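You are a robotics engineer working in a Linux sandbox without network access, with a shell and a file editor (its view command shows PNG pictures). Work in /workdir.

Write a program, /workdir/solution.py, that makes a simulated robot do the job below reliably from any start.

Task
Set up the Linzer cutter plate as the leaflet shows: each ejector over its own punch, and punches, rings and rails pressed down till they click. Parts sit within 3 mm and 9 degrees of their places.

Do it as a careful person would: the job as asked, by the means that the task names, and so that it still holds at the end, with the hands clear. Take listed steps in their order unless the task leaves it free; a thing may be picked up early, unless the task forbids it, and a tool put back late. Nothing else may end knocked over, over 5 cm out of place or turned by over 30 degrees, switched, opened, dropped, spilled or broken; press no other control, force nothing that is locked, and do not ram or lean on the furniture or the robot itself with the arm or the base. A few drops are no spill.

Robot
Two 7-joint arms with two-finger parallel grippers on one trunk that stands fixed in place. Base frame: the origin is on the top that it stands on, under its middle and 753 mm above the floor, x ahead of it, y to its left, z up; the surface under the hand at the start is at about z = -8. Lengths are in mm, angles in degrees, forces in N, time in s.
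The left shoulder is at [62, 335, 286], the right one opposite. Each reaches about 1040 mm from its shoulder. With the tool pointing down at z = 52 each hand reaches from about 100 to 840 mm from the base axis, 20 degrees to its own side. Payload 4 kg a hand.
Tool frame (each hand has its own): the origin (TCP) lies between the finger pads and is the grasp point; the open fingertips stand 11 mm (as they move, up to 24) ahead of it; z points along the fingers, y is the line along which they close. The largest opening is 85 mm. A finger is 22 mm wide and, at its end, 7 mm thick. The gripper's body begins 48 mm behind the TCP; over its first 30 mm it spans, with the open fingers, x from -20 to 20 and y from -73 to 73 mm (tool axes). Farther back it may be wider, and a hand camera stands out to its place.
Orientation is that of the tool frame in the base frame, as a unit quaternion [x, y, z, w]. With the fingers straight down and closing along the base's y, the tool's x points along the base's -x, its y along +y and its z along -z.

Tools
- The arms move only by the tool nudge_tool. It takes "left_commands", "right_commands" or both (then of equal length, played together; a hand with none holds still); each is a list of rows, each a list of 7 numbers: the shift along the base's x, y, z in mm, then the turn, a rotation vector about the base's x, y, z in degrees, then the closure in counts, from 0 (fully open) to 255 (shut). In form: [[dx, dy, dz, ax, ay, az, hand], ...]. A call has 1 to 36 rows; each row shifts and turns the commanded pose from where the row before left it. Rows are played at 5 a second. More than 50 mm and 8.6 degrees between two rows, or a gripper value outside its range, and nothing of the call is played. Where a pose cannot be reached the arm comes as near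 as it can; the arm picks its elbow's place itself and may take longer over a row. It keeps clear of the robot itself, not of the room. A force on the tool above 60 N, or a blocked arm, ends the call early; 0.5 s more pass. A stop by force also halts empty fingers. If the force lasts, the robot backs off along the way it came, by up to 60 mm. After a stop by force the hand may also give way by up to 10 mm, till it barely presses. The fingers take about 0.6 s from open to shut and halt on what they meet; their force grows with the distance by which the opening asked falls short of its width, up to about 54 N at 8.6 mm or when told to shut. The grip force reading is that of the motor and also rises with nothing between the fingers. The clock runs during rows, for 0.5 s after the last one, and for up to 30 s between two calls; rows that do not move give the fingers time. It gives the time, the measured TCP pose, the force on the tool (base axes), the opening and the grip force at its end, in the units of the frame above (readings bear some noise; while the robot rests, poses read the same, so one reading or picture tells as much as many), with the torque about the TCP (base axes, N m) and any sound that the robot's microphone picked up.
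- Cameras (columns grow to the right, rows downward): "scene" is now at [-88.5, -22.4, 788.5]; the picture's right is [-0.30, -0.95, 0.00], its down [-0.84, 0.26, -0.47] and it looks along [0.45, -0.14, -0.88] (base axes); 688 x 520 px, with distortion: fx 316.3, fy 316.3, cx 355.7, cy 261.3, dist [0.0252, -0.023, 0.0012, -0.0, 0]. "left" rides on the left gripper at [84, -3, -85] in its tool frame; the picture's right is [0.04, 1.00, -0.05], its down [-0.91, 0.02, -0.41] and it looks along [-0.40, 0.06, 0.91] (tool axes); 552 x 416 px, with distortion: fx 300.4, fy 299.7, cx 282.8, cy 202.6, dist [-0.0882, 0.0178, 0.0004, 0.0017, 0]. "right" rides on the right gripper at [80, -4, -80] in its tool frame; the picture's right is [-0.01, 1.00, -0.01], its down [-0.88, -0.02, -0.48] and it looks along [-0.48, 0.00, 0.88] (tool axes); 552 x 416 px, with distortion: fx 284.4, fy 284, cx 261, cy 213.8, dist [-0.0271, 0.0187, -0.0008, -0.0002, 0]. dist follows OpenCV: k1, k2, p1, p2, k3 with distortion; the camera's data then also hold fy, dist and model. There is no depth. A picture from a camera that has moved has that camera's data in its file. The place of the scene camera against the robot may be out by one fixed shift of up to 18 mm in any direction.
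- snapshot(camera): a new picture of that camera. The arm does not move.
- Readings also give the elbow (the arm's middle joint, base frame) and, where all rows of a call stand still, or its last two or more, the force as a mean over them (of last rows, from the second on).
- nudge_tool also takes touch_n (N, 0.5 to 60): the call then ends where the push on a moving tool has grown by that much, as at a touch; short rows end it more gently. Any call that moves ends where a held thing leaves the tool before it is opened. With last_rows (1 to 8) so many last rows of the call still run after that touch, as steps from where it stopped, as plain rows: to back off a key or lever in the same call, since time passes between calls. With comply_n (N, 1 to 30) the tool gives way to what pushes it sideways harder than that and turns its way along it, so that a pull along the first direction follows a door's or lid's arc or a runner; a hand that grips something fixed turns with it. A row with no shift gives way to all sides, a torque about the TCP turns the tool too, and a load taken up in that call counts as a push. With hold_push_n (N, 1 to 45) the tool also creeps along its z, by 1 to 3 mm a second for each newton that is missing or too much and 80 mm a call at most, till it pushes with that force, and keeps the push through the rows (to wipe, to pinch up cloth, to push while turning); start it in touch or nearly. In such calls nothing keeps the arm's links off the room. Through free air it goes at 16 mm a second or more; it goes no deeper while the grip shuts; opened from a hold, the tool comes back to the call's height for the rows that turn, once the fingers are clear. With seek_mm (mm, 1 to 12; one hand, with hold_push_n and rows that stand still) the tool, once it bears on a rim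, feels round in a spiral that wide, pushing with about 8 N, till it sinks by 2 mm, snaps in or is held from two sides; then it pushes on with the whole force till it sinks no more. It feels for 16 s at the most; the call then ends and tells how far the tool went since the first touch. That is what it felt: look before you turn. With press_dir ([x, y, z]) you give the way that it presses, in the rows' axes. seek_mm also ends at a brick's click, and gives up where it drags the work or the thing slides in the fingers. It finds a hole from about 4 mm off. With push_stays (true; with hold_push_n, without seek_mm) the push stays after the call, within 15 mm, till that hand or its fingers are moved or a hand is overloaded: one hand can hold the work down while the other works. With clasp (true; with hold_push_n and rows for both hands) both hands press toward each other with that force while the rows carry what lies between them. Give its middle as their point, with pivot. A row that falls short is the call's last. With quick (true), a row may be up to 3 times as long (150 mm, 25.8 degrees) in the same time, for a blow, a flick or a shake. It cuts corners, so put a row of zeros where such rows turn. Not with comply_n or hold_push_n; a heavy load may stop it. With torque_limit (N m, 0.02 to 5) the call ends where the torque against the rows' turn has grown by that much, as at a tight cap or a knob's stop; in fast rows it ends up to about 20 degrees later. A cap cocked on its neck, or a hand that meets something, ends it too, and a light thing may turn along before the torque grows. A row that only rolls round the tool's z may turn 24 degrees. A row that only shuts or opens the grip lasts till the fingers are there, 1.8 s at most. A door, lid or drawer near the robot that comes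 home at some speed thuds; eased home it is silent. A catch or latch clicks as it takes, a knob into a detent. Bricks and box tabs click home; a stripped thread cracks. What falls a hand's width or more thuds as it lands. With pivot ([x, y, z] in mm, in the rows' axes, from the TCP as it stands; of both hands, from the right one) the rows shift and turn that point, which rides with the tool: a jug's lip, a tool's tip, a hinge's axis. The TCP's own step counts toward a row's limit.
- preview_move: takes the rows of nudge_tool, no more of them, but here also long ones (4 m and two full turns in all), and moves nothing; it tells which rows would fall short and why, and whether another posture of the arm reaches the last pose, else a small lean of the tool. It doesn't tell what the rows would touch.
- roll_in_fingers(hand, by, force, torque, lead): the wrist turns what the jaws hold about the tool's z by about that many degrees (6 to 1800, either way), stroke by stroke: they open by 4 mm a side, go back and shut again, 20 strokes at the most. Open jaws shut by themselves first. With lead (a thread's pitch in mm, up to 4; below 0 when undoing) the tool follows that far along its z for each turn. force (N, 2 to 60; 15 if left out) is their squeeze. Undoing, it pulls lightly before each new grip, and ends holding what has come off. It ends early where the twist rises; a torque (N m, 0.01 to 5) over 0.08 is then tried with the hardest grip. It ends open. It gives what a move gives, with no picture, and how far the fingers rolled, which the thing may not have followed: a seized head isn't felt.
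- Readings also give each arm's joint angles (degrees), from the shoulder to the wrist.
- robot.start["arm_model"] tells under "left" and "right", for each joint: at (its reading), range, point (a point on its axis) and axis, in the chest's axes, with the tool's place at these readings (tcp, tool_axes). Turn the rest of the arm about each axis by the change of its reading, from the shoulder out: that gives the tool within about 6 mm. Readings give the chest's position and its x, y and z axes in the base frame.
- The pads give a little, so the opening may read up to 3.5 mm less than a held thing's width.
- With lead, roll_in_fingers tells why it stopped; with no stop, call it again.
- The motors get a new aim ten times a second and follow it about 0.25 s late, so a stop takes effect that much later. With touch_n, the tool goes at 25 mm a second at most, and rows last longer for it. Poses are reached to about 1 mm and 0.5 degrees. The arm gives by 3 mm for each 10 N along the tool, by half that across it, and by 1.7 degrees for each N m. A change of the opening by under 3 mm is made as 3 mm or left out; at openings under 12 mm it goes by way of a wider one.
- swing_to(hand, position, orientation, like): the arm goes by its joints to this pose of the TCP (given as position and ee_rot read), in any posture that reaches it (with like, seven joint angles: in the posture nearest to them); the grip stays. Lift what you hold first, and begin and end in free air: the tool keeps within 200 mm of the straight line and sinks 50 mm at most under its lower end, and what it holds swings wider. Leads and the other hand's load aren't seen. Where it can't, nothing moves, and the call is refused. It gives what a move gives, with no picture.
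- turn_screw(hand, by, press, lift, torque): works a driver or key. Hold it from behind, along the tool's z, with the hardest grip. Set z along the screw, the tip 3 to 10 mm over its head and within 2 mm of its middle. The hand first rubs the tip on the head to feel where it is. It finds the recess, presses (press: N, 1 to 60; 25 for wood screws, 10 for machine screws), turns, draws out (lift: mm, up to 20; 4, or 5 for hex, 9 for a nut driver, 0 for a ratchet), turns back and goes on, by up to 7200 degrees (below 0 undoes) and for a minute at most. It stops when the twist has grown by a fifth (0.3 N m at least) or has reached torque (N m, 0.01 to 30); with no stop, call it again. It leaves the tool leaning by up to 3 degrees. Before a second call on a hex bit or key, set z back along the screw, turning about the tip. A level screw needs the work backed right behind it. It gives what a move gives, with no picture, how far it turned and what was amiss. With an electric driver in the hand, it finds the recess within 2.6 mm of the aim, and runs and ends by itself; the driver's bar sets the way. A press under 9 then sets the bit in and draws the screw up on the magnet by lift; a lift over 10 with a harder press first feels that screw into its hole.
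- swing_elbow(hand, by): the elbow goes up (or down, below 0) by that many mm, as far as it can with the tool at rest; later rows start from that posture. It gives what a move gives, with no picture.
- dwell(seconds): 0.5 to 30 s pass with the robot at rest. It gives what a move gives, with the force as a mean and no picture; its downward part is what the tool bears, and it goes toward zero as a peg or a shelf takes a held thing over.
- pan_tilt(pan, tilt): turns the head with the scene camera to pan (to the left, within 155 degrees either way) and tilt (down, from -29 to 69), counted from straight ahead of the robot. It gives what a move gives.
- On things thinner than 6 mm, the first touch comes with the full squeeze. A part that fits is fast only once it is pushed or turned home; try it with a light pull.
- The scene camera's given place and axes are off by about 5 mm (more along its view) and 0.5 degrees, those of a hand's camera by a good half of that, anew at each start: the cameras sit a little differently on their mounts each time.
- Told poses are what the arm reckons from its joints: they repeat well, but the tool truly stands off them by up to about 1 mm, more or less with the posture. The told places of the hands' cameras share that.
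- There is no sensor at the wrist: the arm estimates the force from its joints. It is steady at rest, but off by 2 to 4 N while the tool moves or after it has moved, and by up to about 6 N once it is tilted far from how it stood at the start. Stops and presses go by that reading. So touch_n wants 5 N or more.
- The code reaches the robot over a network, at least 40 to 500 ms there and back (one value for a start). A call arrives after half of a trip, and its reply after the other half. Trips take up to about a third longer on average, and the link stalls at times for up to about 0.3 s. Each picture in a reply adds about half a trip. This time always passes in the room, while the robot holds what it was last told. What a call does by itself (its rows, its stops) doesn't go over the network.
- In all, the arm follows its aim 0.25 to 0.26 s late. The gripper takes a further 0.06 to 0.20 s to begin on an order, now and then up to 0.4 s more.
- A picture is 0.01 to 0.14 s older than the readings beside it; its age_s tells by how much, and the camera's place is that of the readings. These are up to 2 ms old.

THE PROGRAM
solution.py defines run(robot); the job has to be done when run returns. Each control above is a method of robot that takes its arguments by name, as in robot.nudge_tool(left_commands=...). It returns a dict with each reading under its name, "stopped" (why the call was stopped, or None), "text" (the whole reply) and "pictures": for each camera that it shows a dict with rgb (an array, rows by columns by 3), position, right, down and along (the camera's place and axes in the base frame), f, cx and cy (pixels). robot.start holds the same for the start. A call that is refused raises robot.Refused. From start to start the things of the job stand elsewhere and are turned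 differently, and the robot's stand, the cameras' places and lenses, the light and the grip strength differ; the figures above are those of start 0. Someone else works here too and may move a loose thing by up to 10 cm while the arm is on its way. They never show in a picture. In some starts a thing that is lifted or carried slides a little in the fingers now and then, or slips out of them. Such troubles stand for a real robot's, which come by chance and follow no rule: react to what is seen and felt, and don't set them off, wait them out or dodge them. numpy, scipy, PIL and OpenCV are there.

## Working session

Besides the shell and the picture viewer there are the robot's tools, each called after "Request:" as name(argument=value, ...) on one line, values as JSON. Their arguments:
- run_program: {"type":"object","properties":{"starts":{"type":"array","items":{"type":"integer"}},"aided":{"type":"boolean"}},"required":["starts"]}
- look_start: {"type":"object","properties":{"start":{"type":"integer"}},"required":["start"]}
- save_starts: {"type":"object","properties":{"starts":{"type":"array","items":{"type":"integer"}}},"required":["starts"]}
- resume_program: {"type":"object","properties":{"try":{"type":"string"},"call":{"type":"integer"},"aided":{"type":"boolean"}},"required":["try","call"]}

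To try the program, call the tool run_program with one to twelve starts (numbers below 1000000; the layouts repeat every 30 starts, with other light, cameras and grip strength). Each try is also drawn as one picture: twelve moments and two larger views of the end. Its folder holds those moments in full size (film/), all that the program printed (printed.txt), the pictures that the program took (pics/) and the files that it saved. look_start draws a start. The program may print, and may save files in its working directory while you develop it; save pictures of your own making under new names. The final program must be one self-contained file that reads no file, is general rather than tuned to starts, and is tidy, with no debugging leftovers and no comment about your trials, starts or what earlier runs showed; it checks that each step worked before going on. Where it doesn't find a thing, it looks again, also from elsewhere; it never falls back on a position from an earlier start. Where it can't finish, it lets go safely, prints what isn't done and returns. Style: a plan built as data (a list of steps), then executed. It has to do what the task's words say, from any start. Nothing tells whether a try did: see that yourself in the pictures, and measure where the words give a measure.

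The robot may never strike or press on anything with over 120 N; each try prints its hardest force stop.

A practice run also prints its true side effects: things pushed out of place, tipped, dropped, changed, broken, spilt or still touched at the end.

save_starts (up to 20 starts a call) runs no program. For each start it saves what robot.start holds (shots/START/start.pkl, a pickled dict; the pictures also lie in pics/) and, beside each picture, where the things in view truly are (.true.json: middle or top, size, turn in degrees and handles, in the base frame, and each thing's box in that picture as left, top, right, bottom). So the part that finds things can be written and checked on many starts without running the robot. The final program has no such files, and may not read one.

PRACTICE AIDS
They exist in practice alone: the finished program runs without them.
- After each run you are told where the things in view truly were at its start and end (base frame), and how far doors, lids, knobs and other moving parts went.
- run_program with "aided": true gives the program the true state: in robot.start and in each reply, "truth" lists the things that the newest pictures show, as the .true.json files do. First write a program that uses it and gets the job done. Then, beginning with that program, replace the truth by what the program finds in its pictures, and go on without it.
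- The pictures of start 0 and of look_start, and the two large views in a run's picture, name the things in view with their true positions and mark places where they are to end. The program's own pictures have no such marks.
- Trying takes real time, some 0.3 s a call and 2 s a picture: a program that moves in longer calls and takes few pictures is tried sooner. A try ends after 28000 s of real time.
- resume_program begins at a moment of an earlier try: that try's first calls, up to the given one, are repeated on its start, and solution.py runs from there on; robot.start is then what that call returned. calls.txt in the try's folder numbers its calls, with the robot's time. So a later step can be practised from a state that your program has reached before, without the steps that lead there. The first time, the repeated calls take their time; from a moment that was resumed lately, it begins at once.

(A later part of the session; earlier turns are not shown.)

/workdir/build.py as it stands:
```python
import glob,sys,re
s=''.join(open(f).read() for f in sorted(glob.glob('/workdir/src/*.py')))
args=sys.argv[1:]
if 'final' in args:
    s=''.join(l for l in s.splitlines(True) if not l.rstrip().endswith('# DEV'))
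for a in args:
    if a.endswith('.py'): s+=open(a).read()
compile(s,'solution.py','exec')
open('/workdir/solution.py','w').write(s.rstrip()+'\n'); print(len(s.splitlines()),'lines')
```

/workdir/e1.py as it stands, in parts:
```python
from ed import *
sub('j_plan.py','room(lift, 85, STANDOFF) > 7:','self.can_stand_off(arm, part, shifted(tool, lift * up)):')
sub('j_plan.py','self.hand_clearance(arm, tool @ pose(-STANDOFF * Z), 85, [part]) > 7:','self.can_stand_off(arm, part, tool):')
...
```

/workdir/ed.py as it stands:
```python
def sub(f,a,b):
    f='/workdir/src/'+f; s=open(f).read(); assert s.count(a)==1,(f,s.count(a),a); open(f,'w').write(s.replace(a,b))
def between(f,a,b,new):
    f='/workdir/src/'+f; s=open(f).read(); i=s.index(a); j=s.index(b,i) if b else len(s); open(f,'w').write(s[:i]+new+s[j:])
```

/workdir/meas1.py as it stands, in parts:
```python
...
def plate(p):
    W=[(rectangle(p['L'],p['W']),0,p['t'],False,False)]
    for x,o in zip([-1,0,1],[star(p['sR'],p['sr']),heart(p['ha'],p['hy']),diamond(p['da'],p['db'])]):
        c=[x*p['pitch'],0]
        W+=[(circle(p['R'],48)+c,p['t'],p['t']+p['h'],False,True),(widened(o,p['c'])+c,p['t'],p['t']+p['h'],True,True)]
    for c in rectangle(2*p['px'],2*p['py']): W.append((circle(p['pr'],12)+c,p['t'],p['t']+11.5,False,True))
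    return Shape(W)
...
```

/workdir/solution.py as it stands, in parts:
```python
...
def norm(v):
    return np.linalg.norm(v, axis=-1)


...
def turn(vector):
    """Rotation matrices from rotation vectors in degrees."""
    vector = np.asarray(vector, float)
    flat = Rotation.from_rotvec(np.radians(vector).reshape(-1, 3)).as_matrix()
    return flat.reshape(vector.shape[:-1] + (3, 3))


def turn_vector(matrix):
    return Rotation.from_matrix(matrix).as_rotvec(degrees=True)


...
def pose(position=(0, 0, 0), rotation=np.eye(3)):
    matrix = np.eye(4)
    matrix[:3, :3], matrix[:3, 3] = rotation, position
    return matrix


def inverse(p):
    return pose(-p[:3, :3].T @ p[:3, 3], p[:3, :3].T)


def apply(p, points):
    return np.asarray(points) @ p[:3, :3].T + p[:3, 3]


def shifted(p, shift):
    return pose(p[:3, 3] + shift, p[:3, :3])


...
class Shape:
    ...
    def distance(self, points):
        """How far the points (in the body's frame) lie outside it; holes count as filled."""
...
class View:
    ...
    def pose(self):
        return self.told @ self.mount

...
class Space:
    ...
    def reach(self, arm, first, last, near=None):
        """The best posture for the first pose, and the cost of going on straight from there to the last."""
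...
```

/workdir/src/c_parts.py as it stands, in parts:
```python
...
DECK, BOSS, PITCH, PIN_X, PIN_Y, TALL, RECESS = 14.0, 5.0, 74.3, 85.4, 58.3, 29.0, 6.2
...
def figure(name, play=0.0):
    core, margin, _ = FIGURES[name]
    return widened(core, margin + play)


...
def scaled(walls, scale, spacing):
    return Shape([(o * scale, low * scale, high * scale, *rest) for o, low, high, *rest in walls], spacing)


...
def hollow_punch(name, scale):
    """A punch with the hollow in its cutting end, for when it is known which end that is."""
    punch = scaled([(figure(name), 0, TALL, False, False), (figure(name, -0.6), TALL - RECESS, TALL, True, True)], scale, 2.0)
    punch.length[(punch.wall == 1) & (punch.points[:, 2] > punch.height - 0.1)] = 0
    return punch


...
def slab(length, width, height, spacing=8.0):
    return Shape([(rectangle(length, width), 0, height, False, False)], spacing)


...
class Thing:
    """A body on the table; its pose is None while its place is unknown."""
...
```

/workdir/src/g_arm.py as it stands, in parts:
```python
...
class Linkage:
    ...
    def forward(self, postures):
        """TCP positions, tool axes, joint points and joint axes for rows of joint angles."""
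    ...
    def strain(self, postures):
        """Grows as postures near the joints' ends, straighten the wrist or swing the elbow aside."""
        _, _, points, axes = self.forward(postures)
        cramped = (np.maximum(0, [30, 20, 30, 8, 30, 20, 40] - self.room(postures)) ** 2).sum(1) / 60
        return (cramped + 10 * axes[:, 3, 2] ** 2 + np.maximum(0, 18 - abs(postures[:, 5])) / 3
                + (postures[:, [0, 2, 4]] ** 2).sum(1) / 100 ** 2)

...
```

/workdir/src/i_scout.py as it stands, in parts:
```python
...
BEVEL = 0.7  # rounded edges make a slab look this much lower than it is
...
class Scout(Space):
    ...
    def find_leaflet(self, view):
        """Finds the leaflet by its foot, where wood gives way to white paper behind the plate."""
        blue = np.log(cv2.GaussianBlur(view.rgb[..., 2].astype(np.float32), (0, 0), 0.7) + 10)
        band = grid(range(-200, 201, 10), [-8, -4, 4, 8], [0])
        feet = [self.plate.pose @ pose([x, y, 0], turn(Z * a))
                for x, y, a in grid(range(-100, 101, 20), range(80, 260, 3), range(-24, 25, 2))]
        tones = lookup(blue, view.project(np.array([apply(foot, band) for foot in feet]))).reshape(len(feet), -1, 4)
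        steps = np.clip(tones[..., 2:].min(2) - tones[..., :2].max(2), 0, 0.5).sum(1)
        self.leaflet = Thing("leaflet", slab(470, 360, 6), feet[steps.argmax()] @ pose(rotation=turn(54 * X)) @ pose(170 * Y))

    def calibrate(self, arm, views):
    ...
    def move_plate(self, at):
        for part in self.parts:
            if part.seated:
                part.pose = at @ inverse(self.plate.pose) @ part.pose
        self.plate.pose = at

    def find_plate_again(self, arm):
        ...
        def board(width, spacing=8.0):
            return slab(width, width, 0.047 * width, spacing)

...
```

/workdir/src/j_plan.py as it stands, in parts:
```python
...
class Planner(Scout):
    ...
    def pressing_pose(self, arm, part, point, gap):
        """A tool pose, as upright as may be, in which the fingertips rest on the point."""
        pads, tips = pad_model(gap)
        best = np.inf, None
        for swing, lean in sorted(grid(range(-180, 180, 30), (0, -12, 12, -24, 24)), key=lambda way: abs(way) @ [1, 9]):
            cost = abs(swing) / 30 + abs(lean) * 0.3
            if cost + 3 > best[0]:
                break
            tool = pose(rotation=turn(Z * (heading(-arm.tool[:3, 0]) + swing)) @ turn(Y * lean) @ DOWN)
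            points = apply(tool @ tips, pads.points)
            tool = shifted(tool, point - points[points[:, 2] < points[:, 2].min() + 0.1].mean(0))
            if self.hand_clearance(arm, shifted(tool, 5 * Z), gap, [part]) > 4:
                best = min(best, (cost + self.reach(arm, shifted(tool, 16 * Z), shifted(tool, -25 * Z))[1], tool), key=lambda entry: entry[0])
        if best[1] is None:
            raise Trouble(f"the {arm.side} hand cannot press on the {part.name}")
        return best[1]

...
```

```bash
cd /workdir && cat src/k_fit.py src/m_run.py src/y_dev.py
```

```text
# --------------------------------------------------------------------------- handling

class Fitter(Planner):
    """Takes the parts and fits them to the plate."""

    mended = 0  # pops heard that have been made good

    def approach(self, part, seat, tried):
        """Looks closely at the part and brings an open hand to stand off it. Gives the grip, and notes it as tried."""
        shunned = list(tried)
        try:
            grip = self.choose_grip(part, seat, shunned=shunned)
            arm, bearing = grip.arm, heading(grip.tool[:3, 0])
            tried.append(grip)
        except Trouble:
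            arm, bearing = self.nearest_arm(part.middle), 0.0
        _LOG["tag"] = "inspect"  # DEV
        views = self.inspect(arm, part, bearing + 50 * part.mishaps)
        if not views:
            raise Lost(f"the {part.name} is not where it was")
        grip = self.choose_grip(part, seat, arm, shunned)
        tried[:] = [*shunned, grip]
        hold = inverse(grip.tool) @ part.pose
        self.travel(grip.arm, grip.tool @ pose(-STANDOFF * Z))
        _LOG["tag"] = "standoff"  # DEV
        view = grip.arm.look().without(self.things([part, *self.boards]), [self.plate])
        if grip.arm is arm:
            part.pose = refit(part, [*views, view], (2, 2, 2, 3, 3, 4), (3, 2, 1.5))
        at = refit(part, [view], (2, 2, 0.2, 0.3, 0.3, 0.5), (6, 4, 2, 1.5))
        match = Match(part.shape, [view], at)
        log("standoff", round(match.share, 2), round(match.length), match.middle - part.middle, match.middle)  # DEV
        keep(what="standoff", name=part.name, pose=at, count=1)  # DEV
        if match.share < 0.33 or norm(match.middle - part.middle) > 5:
            raise Lost(f"the {part.name} has moved")
        part.pose = at
        return grip._replace(tool=at @ inverse(hold))

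    def take(self, part, grip):
        arm = grip.arm
        arm.set_gap(grip.opening)
        arm.settle(grip.tool @ pose(-30 * Z), 0.6)
        arm.move(arm.aim @ pose(30 * Z), stride=5, touch_n=12)
        if arm.miss(grip.tool)[0] > 3.5:
            raise Trouble(f"the fingers met something on their way to the {part.name}")
        self.close_on(arm, part, grip.width)
        arm.shift(32 * Z, stride=8)

    def close_on(self, arm, part, width):
        arm.set_gap(0)
        log("closed", part.name, arm.gap, "expected", round(width, 1), "F", arm.reading("force"), arm.reading("finger_force"))  # DEV
        if not 0.5 * min(width, 24) < arm.gap < width + 4:
            raise Trouble(f"the fingers did not close on the {part.name}")
        hold = inverse(arm.tool) @ part.pose
        sides = apply(hold, part.shape.corners)[:, 1]
        arm.held, arm.hold = part, shifted(hold, -Y * (sides.min() + sides.max()) / 2)
        arm.first_hold = arm.hold

    def check_hold(self, arm):
        """Measures how the part sits between the fingers. Gives the picture, with the part ruled out."""
        _LOG["tag"] = "hold"  # DEV
        part, view = arm.held, arm.look()
        pad = Z * (fingertip(arm.gap) - PAD_DEPTH)

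        def match(start, spreads, reaches):
            def place(values):
                return view.tool @ varied(part.shape, start, values)
            return Match(part.detail, [view], place(adjust(lambda v: [(part.detail, view, place(v))], spreads, reaches)))

        def likelihood(candidate):
            """The farther the part would have turned in the fingers, the better it has to fit."""
            twists = [turn_vector((inverse(view.tool) @ candidate.pose @ inverse(hold))[:3, :3])
                      for hold in (arm.hold, arm.first_hold)]
            return candidate.share - min(min(0.01 * abs(y), 0.2) + min(0.004 * np.hypot(x, z), 0.1) for x, y, z in twists)

        best = match(arm.hold, (0.6, 0.4, 0.4, 1, 2, 2), (5, 3, 2, 1.5))
        slid = [shifted(turned(arm.hold, turn(Y * tip), pad), [x, 0, z])
                for x, z, tip in grid((-4, 0, 4), (0, 4, 8), (-16, -8, 0, 8, 16))] + [arm.first_hold]
        if part.kind == "punch":
            slid += [arm.hold @ pose(rotation=turn(Z * roll)) for roll in range(-60, 61, 12)]
        others = [match(start, (2, 0.6, 2, 2, 6, 5), (6, 4, 2, 1.5)) for start in slid]
        other = max([best] + [one for one in others if one.length > 0.7 * best.length], key=likelihood)
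        for m in best, other: log("hold", part.name, round(m.share, 2), round(m.evidence), apply(inverse(view.tool), m.middle) - apply(arm.hold, part.shape.middle), turn_vector((inverse(view.tool) @ m.pose)[:3, :3] @ arm.hold[:3, :3].T), "gap", arm.gap)  # DEV
        if likelihood(other) > likelihood(best) + 0.06:
            best = other
        keep(what="hold", name=part.name, pose=best.pose, prior=arm.hold, count=1)  # DEV
        arm.hold = inverse(view.tool) @ best.pose
        if part.kind == "punch":
            # One picture hardly tells how far off so small a part is. It may sink in the fingers, but not rise.
            moved, sight = apply(arm.hold @ inverse(arm.first_hold), pad) - pad, pad - apply(inverse(view.tool), view.eye)
            arm.hold = shifted(arm.hold, -sight * min(moved[2] / sight[2], (moved[0] - 1.0) / sight[0]))
            log("  so", apply(arm.hold @ inverse(arm.first_hold), pad) - pad)  # DEV
        return view.without([best])

    def let_go(self, arm, spare, back):
        if arm.held:
            arm.unload()
        arm.set_gap(min(85.0, arm.gap + spare + 1))
        arm.move(arm.aim @ pose(-back * Z), stride=10)

    def put_down(self, arm, goal):
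        part = arm.held
        self.travel(arm, shifted(goal, 36 * Z) @ inverse(arm.hold))
        self.check_hold(arm)
        at = turned(arm.load.pose, turn_onto(arm.load.pose[:3, 2], goal[:3, 2]), arm.load.middle)
        level, lowest = (apply(p, part.shape.corners)[:, 2].min() for p in (goal, at))
        tool = shifted(at, Z * (level - lowest)) @ inverse(arm.hold)
        arm.move(shifted(tool, 33 * Z), stride=10)
        if not arm.shift(-27 * Z, stride=5, touch_n=9):
            arm.shift(-6.7 * Z, stride=2, touch_n=7)
        if arm.tool[2, 3] > tool[2, 3] + 7:
            self.clutter.append(Thing("something", part.shape, goal))
            raise Trouble(f"something lies where the {part.name} was to go")
        self.let_go(arm, 12, STANDOFF)
        arm.set_gap(85)

    def hand_over(self, giver):
        """Passes a rail that is held by its top and underside to the other hand, which takes it by its sides."""
        taker, rail = self.other(giver), giver.held
        station = inverse(giver.hold)[0, 3]
        station = 0.0 if abs(station) > 62 else station - 68 * np.sign(station)
        best = np.inf, None, None
        for x, y, swing, end, top, sign in grid((330, 400), (0, -120, 120), (0, -30, 30), *[(1, -1)] * 3):
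            frame = turn(Z * swing)
            ahead = frame @ unit([0, -giver.outward, -1])
            along = frame @ X * end
            giving = pose(rotation=np.transpose([along, np.cross(ahead, along), ahead]))
            giving = shifted(giving, [x, y, self.floor + 110] - apply(giving @ giver.hold, rail.shape.middle))
            grip = pose(rail.shape.middle + station * X, np.transpose([-sign * top * X, sign * Y, -top * Z]))
            grip = grip @ pose(Z * (GRIP_INSET["rail"] - rail.shape.middle[2] - fingertip(18) + PAD_DEPTH))
            taking = giving @ giver.hold @ grip
            if taking[2, 2] < 0 and min(self.hand_clearance(giver, giving),
                                        self.hand_clearance(taker, taking @ pose(-STANDOFF * Z))) > 25:
                cost = sum(self.best_posture(arm, tool, arm.posture)[1] for arm, tool in ((giver, giving), (taker, taking)))
                best = min(best, (cost + abs(y - rail.middle[1]) / 300, giving, grip), key=lambda entry: entry[0])
        cost, giving, grip = best
        if giving is None:
            raise Trouble("the hands have no place to meet")
        log("handover", round(cost, 1), giving[:3, 3])  # DEV
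        self.travel(giver, giving)
        self.check_hold(giver)
        rail.pose = giver.load.pose
        taker.set_gap(50)
        self.travel(taker, rail.pose @ grip @ pose(-130 * Z), alone=False)
        taker.move(rail.pose @ grip @ pose(-30 * Z), stride=20)
        taker.move(rail.pose @ grip, stride=5, touch_n=12)
        if taker.miss(rail.pose @ grip)[0] > 3.5:
            raise Trouble("the second hand did not get to the rail")
        if grip[2, 2] > 0:
            rail.pose = rail.pose @ rail.flip
        self.close_on(taker, rail, 18 * self.scale)
        self.let_go(giver, 22, 110)

    def line_up(self, arm, seat):
        """Brings the held part right over its seat. Gives the tool's pose with the part home."""
        part = arm.held
        lookout = shifted(seat, [0, -seat[1, 3], self.scale * TALL + (26 if part.kind == "rail" else 10)])
        for _ in range(2):
            self.travel(arm, self.plate.pose @ lookout @ inverse(arm.hold))
            if self.check_plate([self.check_hold(arm)]):
                break
            self.find_plate_again(arm)
        home = self.plate.pose @ seat @ inverse(arm.hold)
        above = shifted(home, Z * (lookout - seat)[2, 3])
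        if max(arm.miss(above)) > 5:
            self.travel(arm, above)
        arm.settle(shifted(home, Z * (part.entry + 3)))
        return home

    def insert(self, arm, seat):
        """Lowers the held part into its seat, a pose on the plate. Tells whether it went in."""
        part, home = arm.held, self.line_up(arm, seat)
        clicks = arm.clicks
        def state(what): log(what, "off", arm.tool[:3, 3] - home[:3, 3], turn_vector(arm.tool[:3, :3] @ home[:3, :3].T), "F", arm.reading("force"), "gap", arm.gap, "click", arm.clicks)  # DEV
        state("above")  # DEV
        arm.shift(-Z * (part.entry + 3), stride=2, touch_n=7)
        state("lowered")  # DEV
        if arm.tool[2, 3] > home[2, 3] + part.proud:
            arm.seek()
            state("sought")  # DEV
        if part.kind == "punch":
            self.check_hold(arm)
        tipped = angle_between(arm.load.pose[:3, 2], Z) > 10
        if (tipped or arm.tool[2, 3] > home[2, 3] + part.proud) and arm.clicks == clicks:
            log("NOT IN", tipped)  # DEV
            arm.shift(Z * (part.entry + 6), stride=4)
            return False
        return True

    def check_placed(self, arm, part, seat):
        """Looks whether the part that was just let go stands in its seat."""
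        arm.set_gap(85)
        _LOG["tag"] = "verify"  # DEV
        views, top = [arm.look()], crown(part.detail)
        beside = [thing for thing in self.things([self.plate, *self.boards]) if norm((thing.middle - part.middle)[:2]) > 10]
        for needed, swing in ((0.6, 100), (0.53, -100), (0.45, None)):
            self.check_plate(views)
            clear = [view.without(beside) for view in views]
            at = fit(top, clear, shifted(self.plate.pose @ seat, Z), (1, 1, 1, 1, 1, 3), (4, 3, 2, 1.5))
            error, share = inverse(self.plate.pose @ seat) @ at, Match(top, clear, at).share
            log("seated?", part.name, round(share, 2), error[:3, 3], turn_vector(error[:3, :3]), "click", arm.clicks, self.hollowness(part, views, at) if part.kind == "punch" else "")  # DEV
            keep(what="verify", name=part.name, pose=at, count=1)  # DEV
            if share > needed and norm(error[:2, 3]) < 2.5 and error[2, 3] < part.proud and norm(turn_vector(error[:3, :3])) < 8:
                part.pose = self.plate.pose @ seat
                return
            if swing:
                views.append(self.watch(arm, part.middle, 210, heading(views[0].tool[:3, 0]) + swing, 30))
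        raise Lost(f"the {part.name} does not stand in its seat")

    def press_on(self, arm, part, station=0.0):
        """Presses on the part's top with the fingertips. Tells whether that took the whole force and no click came."""
        gap = 46.6 * self.scale - 8.5 if part.kind == "ring" else 0.0
        tool = self.pressing_pose(arm, part, apply(part.pose, [station * self.scale, 0, part.shape.height]), gap)
        arm.set_gap(gap)
        self.travel(arm, shifted(tool, 16 * Z))
        arm.settle(shifted(tool, 9 * Z), 0.5)
        arm.shift(-10 * Z, stride=2.5, touch_n=7)
        log("touched", part.name, arm.tool[:3, 3] - tool[:3, 3], arm.reading("force"))  # DEV
        in_vain = arm.tool[2, 3] < tool[2, 3] + part.proud + 1.5 and arm.press(min(53, 46 + part.mishaps))
        arm.shift(Z * (tool[2, 3] + 22 - arm.aim[2, 3]), stride=6)
        return in_vain

    def press_home(self, arm, part):
        """Presses the part till it clicks, and presses back in whatever has been heard to pop out."""
        fast = sorted((other for other in self.parts if other.seated and other.kind != "ejector"),
                      key=lambda other: norm(other.middle - part.middle))
        stations = {"ejector": [], "rail": [0, -PIN_X, PIN_X]}.get(part.kind, [0])

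        def all_fast():
            return sum(hand.clicks - hand.pops for hand in self.arms) >= len(fast) + bool(stations)

        for other in [part, *fast]:
            for station in stations if other is part else [0] * (sum(hand.pops for hand in self.arms) > self.mended):
                for _ in range(3):
                    if all_fast() or self.press_on(arm, other, station):
                        break
        if not all_fast():
            raise Slack(f"the {part.name} does not click there")
        self.mended = sum(hand.pops for hand in self.arms)

    def advance(self, part, seat, tried):
        """Takes the part once, and brings it a stage nearer to its seat."""
        grip = self.approach(part, seat, tried)
        arm, goal = grip.arm, grip.goal
        self.take(part, grip)
        if grip.purpose == "hand over":
            self.hand_over(arm)
            arm = self.other(arm)
            goal = self.best_goal(arm, part, arm.hold, arm.gap + 10, self.seats(part, seat), arm.posture)[1]
        if grip.purpose not in ("seat", "hand over"):
            self.put_down(arm, goal)
            part.moves += 1
        elif goal is not None:
            seat = min((seat @ symmetry for symmetry in part.symmetries), key=lambda s: norm((self.plate.pose @ s - goal)[:3, 0]))
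            if not any(self.insert(arm, seat) for _ in range(3)):
                raise Trouble(f"the {part.name} does not go in")
            self.let_go(arm, 8, STANDOFF)
            self.check_placed(arm, part, seat)
            self.press_home(arm, part)
            part.seated = True
        tried.clear()

    def lay_aside(self, arm):
        """Puts the held part on a free place; if that keeps failing, lowers it where it is."""
        part = arm.held
        for _ in range(3):
            arm.shift(Z * max(5.0, self.floor + 90 - arm.aim[2, 3]), stride=8)
            try:
                return self.put_down(arm, self.resting_place(arm))
            except Trouble:
                if not arm.held:
                    raise
        arm.shift(Z * (self.floor - arm.aim[2, 3]), stride=5, touch_n=8)
        self.let_go(arm, 10, 60)
        raise Lost(f"the {part.name} had to be put down where it was")

    def free_hands(self):
        """Puts down what is still held, and takes the hands back and opens them."""
        for arm in sorted(self.arms, key=lambda hand: hand.held is not None):
            if arm.held and not self.other(arm).held:
                self.lay_aside(arm)
            elif arm.closure:
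                self.let_go(arm, 10, 60)
                arm.set_gap(85)

    def easiest(self, name, seat):
        """Of the loose parts of this name, the one that is easiest to take."""
        def cost(part):
            try:
                return np.inf if part.pose is None else self.choose_grip(part, seat).cost + 10 * part.mishaps
            except Trouble:
                return 1000.0

        loose = [part for part in self.parts if part.name == name and not part.seated]
        return min(loose, key=cost) if len(loose) > 1 else loose[0]

    def fit_part(self, name, seats):
        """Fits a part of this name into the first of the seats that is free and takes it. Tells whether it did."""
        fitted = [inverse(self.plate.pose) @ part.pose for part in self.parts if part.name == name and part.seated]
        seats = [seat for seat in seats if all(norm((seat - taken)[:3, 3]) > 10 for taken in fitted)]
        part, tried, lost = self.easiest(name, seats[0]), [], False
        for _ in range(16):
            try:
                self.free_hands()
                if lost or part.pose is None:
                    self.search_again(part, None if part.pose is None else part.middle)
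                    lost = False
                self.advance(part, seats[0], tried)
            except (Trouble, self.robot.Refused) as trouble:
                log("TROUBLE", trouble)  # DEV
                print(f"Trying again: {trouble}.")
                part.mishaps += 1
                if isinstance(trouble, Slack):
                    seats.append(seats.pop(0))
                elif isinstance(trouble, Lost):
                    lost = True
                elif part.mishaps % 3 == 0 and part.pose is not None:
                    self.doubted.append(part.middle)
                    lost = True
            if part.seated:
                return True
        return False

    def withdraw(self):
        """Leaves both hands empty and clear of the work."""
        for arm in self.arms * 2:
            try:
                self.free_hands()
                self.park(arm)
            except (Trouble, self.robot.Refused) as trouble:
                print(f"While taking the hands away: {trouble}.")

# --------------------------------------------------------------------------- the job

Step = namedtuple("Step", "part place seats")


def make_plan(pockets, scale):
    """The leaflet's steps in their order: each part, and the seats (poses on the plate) that may take it."""
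    bosses = dict(zip(pockets, (-PITCH, 0, PITCH)))
    steps = ([(f"{name} punch", "in its pocket", [(x, 0, DECK)]) for name, x in bosses.items()]
             + [(f"{name} ejector", "over its punch", [(x, 0, DECK + BOSS)]) for name, x in bosses.items()]
             + [("ring", "round an ejector", [(x, 0, DECK) for x in bosses.values()])] * 3
             + [("rail", "on a pair of pins", [(0, PIN_Y, DECK), (0, -PIN_Y, DECK)])] * 2)
    return [Step(part, place, [pose(seat) for seat in scale * np.array(seats)]) for part, place, seats in steps]


def run(robot):
    robot = dev_wrap(robot)  # DEV
    return dev_run(dev_resume(robot) or Fitter(robot))  # DEV
    fitter = Fitter(robot)
    for _ in range(3):
        try:
            fitter.survey()
            break
        except (Trouble, robot.Refused) as trouble:
            print(f"Looking again: {trouble}.")
    else:
        print("Nothing is done: the plate and its parts were not found.")
        return
    plan = make_plan(fitter.pockets, fitter.scale)
    while plan and fitter.fit_part(plan[0].part, plan[0].seats):
        plan.pop(0)
    fitter.withdraw()
    for step in plan:
        print(f"Not done: {step.part} {step.place}.")
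    if not plan:
        print("The cutter plate is set up.")
import pickle as _pickle, time as _time  # DEV
_LOG = dict(views=[], notes=[], t0=_time.time(), tag='', calls=0)  # DEV
np.set_printoptions(precision=2, suppress=True, linewidth=200, legacy='1.25')  # DEV
_LOGFILE = None if 'OFFLINE' in globals() else open('log.txt', 'w')  # DEV
def log(*a): print(f"[{_time.time() - _LOG['t0']:.0f} v{len(_LOG['views'])}]", *a, file=_LOGFILE, flush=True)  # DEV
def keep_view(arm, picture): _LOG['views'].append(dict(hand=arm.side, tag=_LOG['tag'], pic=picture, tool=arm.tool, gap=arm.gap, truth=_LOG.get('truth'), clock=arm.readings['clock']))  # DEV
def keep(**k): _LOG['notes'].append(dict(n=len(_LOG['views']), **k))  # DEV
def dump(**k): _pickle.dump({**_LOG, **k}, open('log.pkl', 'wb'))  # DEV
def note_reply(n, k, r):  # DEV
    if n in ('preview_move', 'pan_tilt'): return  # DEV
    side = k.get('hand') or k.get('camera') or ('left' if 'left_commands' in k else 'right')  # DEV
    extra = [l[:110] for l in r['text'].split('\n') if l.startswith(('heard', 'stopped', 'left hand', 'right hand', 'the '))]  # DEV
    options = {a: b for a, b in k.items() if a.endswith(('_n', '_mm'))}  # DEV
    if (extra or options) and side != 'scene': log('  reply', side, n, len(k.get(side + '_commands', [])), options, r.get('clock'), r.get(side + '_position'), 'F', r.get(side + '_force'), 'gap', r.get(side + '_finger_gap'), extra)  # DEV
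import os as _os, json as _json  # DEV
_CFG = _json.load(open('/workdir/cfg.json')) if 'CFG' not in globals() and _os.path.exists('/workdir/cfg.json') else globals().get('CFG', {})  # DEV
class dev_wrap:  # DEV
    def __init__(s, r): s.r, s.start, s.Refused = r, r.start, r.Refused  # DEV
    def __getattr__(s, n):  # DEV
        def f(**k): _LOG['calls'] += 1; assert _time.time() - _LOG['t0'] < 3600; r = getattr(s.r, n)(**k); _LOG['truth'] = r.get('truth'); note_reply(n, k, r); return r  # DEV
        return f  # DEV
class _P(_pickle.Pickler):  # DEV
    def persistent_id(s, o): return 'robot' if isinstance(o, dev_wrap) else o.__name__ if isinstance(o, type) and globals().get(o.__name__) is o and o.__module__ == __name__ else None  # DEV
def dev_load(f, robot):  # DEV
    u = _pickle.Unpickler(open(f, 'rb')); u.persistent_load = lambda i: robot if i == 'robot' else globals()[i]; return u.load()  # DEV
def dev_state(w):  # DEV
    import copyreg  # DEV
    for k in ('pictures', 'arm_model'): w.arms[0].readings.pop(k, None)  # DEV
    _P(open(f"state{_LOG['calls']:04d}.pkl", 'wb')).dump(w)  # DEV
def dev_resume(robot):  # DEV
    if robot.start['clock'] > 1: _LOG['calls'] = int(_CFG['state'][-8:-4]); w = dev_load(_CFG['state'], robot); w.arms[0].readings.update(robot.start); w.__dict__.setdefault('parked', {}); return w  # DEV
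def dev_run(w):  # DEV
    try:  # DEV
        if not w.parts: w.survey(); w.done = 0  # DEV
        for step in make_plan(w.pockets, w.scale)[w.done:_CFG.get('until', 99)]:  # DEV
            dev_state(w); log('=====', step.part, step.place, 'call', _LOG['calls'])  # DEV
            if w.done not in _CFG.get('skip', []) and not w.fit_part(step.part, step.seats): print('NOT DONE', step.part); break  # DEV
            w.done += 1  # DEV
        dev_state(w); w.withdraw(); print('done', w.done)  # DEV
    except Exception:  # DEV
        import traceback; print(traceback.format_exc()[-700:]); log(traceback.format_exc())  # DEV
    dev_state(w); dump(start=w.robot.start, mounts=[a.mount for a in w.arms], scale=w.scale)  # DEV
```

```bash
cd /workdir && cat > /tmp/t1.py <<'EOF'
from ed import *
sub('g_arm.py','''        _, _, points, axes = self.forward(postures)
        cramped''','''        axes = self.forward(postures)[3]
        cramped''')
sub('c_parts.py','''    punch = scaled([(figure(name), 0, TALL, False, False), (figure(name, -0.6), TALL - RECESS, TALL, True, True)], scale, 2.0)
''','''    hollow = figure(name, -0.6), TALL - RECESS, TALL, True, True
    punch = scaled([(figure(name), 0, TALL, False, False), hollow], scale, 2.0)
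''')
sub('i_scout.py','''        self.leaflet = Thing("leaflet", slab(470, 360, 6), feet[steps.argmax()] @ pose(rotation=turn(54 * X)) @ pose(170 * Y))
''','''        leaning = feet[steps.argmax()] @ pose(rotation=turn(54 * X)) @ pose(170 * Y)
        self.leaflet = Thing("leaflet", slab(470, 360, 6), leaning)
''')
sub('i_scout.py','''                    for part in self.parts:
                        if part.pose is not None and board.shape.distance(apply(inverse(board.pose), [part.middle]) * [1, 1, 0]) <= 0:
                            part.pose = best.pose @ inverse(was.pose) @ part.pose
                    board.pose = shifted(best.pose, BEVEL * Z)
''','''                    self.move_board(board, shifted(best.pose, BEVEL * Z))

    def move_board(self, board, at):
        onto_board = inverse(board.pose)
        for part in self.parts:
            if part.pose is not None and board.shape.distance(apply(onto_board, [part.middle]) * [1, 1, 0]) <= 0:
                part.pose = at @ onto_board @ part.pose
        board.pose = at
''')
sub('j_plan.py','''                best = min(best, (cost + self.reach(arm, shifted(tool, 16 * Z), shifted(tool, -25 * Z))[1], tool), key=lambda entry: entry[0])
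''','''                cost += self.reach(arm, shifted(tool, 16 * Z), shifted(tool, -25 * Z))[1]
                if cost < best[0]:
                    best = cost, tool
''')
sub('k_fit.py','''            if share > needed and norm(error[:2, 3]) < 2.5 and error[2, 3] < part.proud and norm(turn_vector(error[:3, :3])) < 8:
''','''            askew = norm(turn_vector(error[:3, :3]))
            if share > needed and norm(error[:2, 3]) < 2.5 and error[2, 3] < part.proud and askew < 8:
''')
sub('k_fit.py','''            seat = min((seat @ symmetry for symmetry in part.symmetries), key=lambda s: norm((self.plate.pose @ s - goal)[:3, 0]))
''','''            seat = min((seat @ symmetry for symmetry in part.symmetries),
                       key=lambda option: norm((self.plate.pose @ option - goal)[:3, 0]))
''')
EOF
python3 /tmp/t1.py 2>&1 || PYTHONPATH=/workdir python3 /tmp/t1.py; python3 build.py final; awk 'length>125{print FNR": "length}' solution.py; grep -n "DEV\|log(\|keep(\|open(\|pickle" solution.py | grep -v "np.log"; python3 -m pyflakes solution.py 2>&1 | head; tail -40 solution.py
```

```text
1990 lines
python3.13: No module named pyflakes
            try:
                self.free_hands()
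                self.park(arm)
            except (Trouble, self.robot.Refused) as trouble:
                print(f"While taking the hands away: {trouble}.")

# --------------------------------------------------------------------------- the job

Step = namedtuple("Step", "part place seats")


def make_plan(pockets, scale):
    """The leaflet's steps in their order: each part, and the seats (poses on the plate) that may take it."""
    bosses = dict(zip(pockets, (-PITCH, 0, PITCH)))
    steps = ([(f"{name} punch", "in its pocket", [(x, 0, DECK)]) for name, x in bosses.items()]
             + [(f"{name} ejector", "over its punch", [(x, 0, DECK + BOSS)]) for name, x in bosses.items()]
             + [("ring", "round an ejector", [(x, 0, DECK) for x in bosses.values()])] * 3
             + [("rail", "on a pair of pins", [(0, PIN_Y, DECK), (0, -PIN_Y, DECK)])] * 2)
    return [Step(part, place, [pose(seat) for seat in scale * np.array(seats)]) for part, place, seats in steps]


def run(robot):
    fitter = Fitter(robot)
    for _ in range(3):
        try:
            fitter.survey()
            break
        except (Trouble, robot.Refused) as trouble:
            print(f"Looking again: {trouble}.")
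    else:
        print("Nothing is done: the plate and its parts were not found.")
        return
    plan = make_plan(fitter.pockets, fitter.scale)
    while plan and fitter.fit_part(plan[0].part, plan[0].seats):
        plan.pop(0)
    fitter.withdraw()
    for step in plan:
        print(f"Not done: {step.part} {step.place}.")
    if not plan:
        print("The cutter plate is set up.")
```

```bash
cd /workdir && cat all.sh; head -c 1200 sim.py; ./all.sh 0 3; python3 build.py final; md5sum solution.py; ls -d */ | tail -5; cat sm.py
```

```text
#!/bin/bash
# usage: all.sh from to
cd /workdir; seq $1 $2 | timeout 560 xargs -P2 -n1 sh -c 'timeout 200 python3 sim.py $0 2>&1 | tail -1' | sort -n | cut -c1-330
"""Offline kinematic rehearsal: truth-based layout, no pictures, no contact."""
exec(open('/workdir/dev.py').read())
import io,contextlib
VERB=os.environ.get('V')
LOGS=[]
def log(*a):
    LOGS.append(' '.join(map(str,a)))
    if VERB: print(' '.join(LOGS[-1].split())[:420]); a[0]=='TROUBLE' and print('    at',[(f.name,f.lineno) for f in __import__('traceback').extract_tb(a[1].__traceback__)])
class Refused(Exception): pass
class Fake:
    Refused=Refused
    def __init__(s,k):
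        s.start=pickle.load(open(f'/workdir/shots/{k}/start.pkl','rb')); s.lk={h:Linkage(s.start['arm_model'][h],np.array(s.start['chest position'])) for h in ('left','right')}
        s.q={h:np.array(s.start[h+'_joint angles']) for h in s.lk}; s.gap={h:85. for h in s.lk}; s.aim={h:s.tool(h) for h in s.lk}; s.start.update(s.reply()); s.width=0; s.rows=0; s.swings=0; s.high=[]; s.minapart=999
    def tool(s,h): return pose(*(v[0] for v in s.lk[h].forward(s.q[h][None])[:2]))
    def reply(s,text='',stopped=None):
        r=dict(text=text,stopped=stopped,clock=0)
        for h in s.lk:
            t=s.tool(h); r.update({h+'_position':t[:3,3],h+'_ee_rot':Rotation.from_matrix(t[:3,:3]).as_quat(),h+'_joint angles':0 done 11 28s rows 2122 swings 9 detours 0 short 0 carries 16 high [109 114 117] rows 192 defl 46 {}
1 done 11 32s rows 2502 swings 47 detours 1 short 0 carries 20 high [123 125 125] rows 247 defl 34 {}
2 done 11 26s rows 2158 swings 17 detours 1 short 0 carries 18 high [103 116 117] rows 192 defl 33 {}
3 done 11 31s rows 2385 swings 23 detours 0 short 0 carries 19 high [111 118 126] rows 243 defl 34 {}
1990 lines
873dcc79c7a7b4ba209c2ae3ce51a1a2  solution.py
runs/
shots/
src/
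start0/
v/
import sys,glob,re
for pat in sys.argv[1:]:
  for d in sorted(glob.glob(f'/workdir/runs/{pat}')):
    L=open(d+'/log.txt').read(); heard=' '.join(re.findall(r"heard: ([^']*)'",L))
    from collections import Counter
    clicks=[round(float(m.split()[-1])) for m in re.findall(r"press \d+ -?\d+ F \[([^\]]*)\].*True",L)]
    slid=[m for m in re.findall(r"press \d+ .*drift \[([^\]]*)\]",L) if sum(float(x)**2 for x in m.split())>9]
    print(d[14:],re.findall(r'^\[(\d+)',L,re.M)[-1]+'s',dict(Counter(re.findall(r'\w+',heard))),'F',clicks,'slid',len(slid),'sought',L.count('sought'),'above',L.count('above off'),'closed',L.count('closed'),'detour',L.count('detour'),'joints',L.count('by joints'),'refused',L.count('refused'),'limit',L.count('limit at'),'blocked',L.count('blocked'))
```

```bash
cd /workdir && md5sum solution.py && grep -c DEV solution.py; cat cfg.json; ls runs | tail -4
```

```text
873dcc79c7a7b4ba209c2ae3ce51a1a2  solution.py
0
{}
024_start19
024_start21
024_start28
025_start174
```

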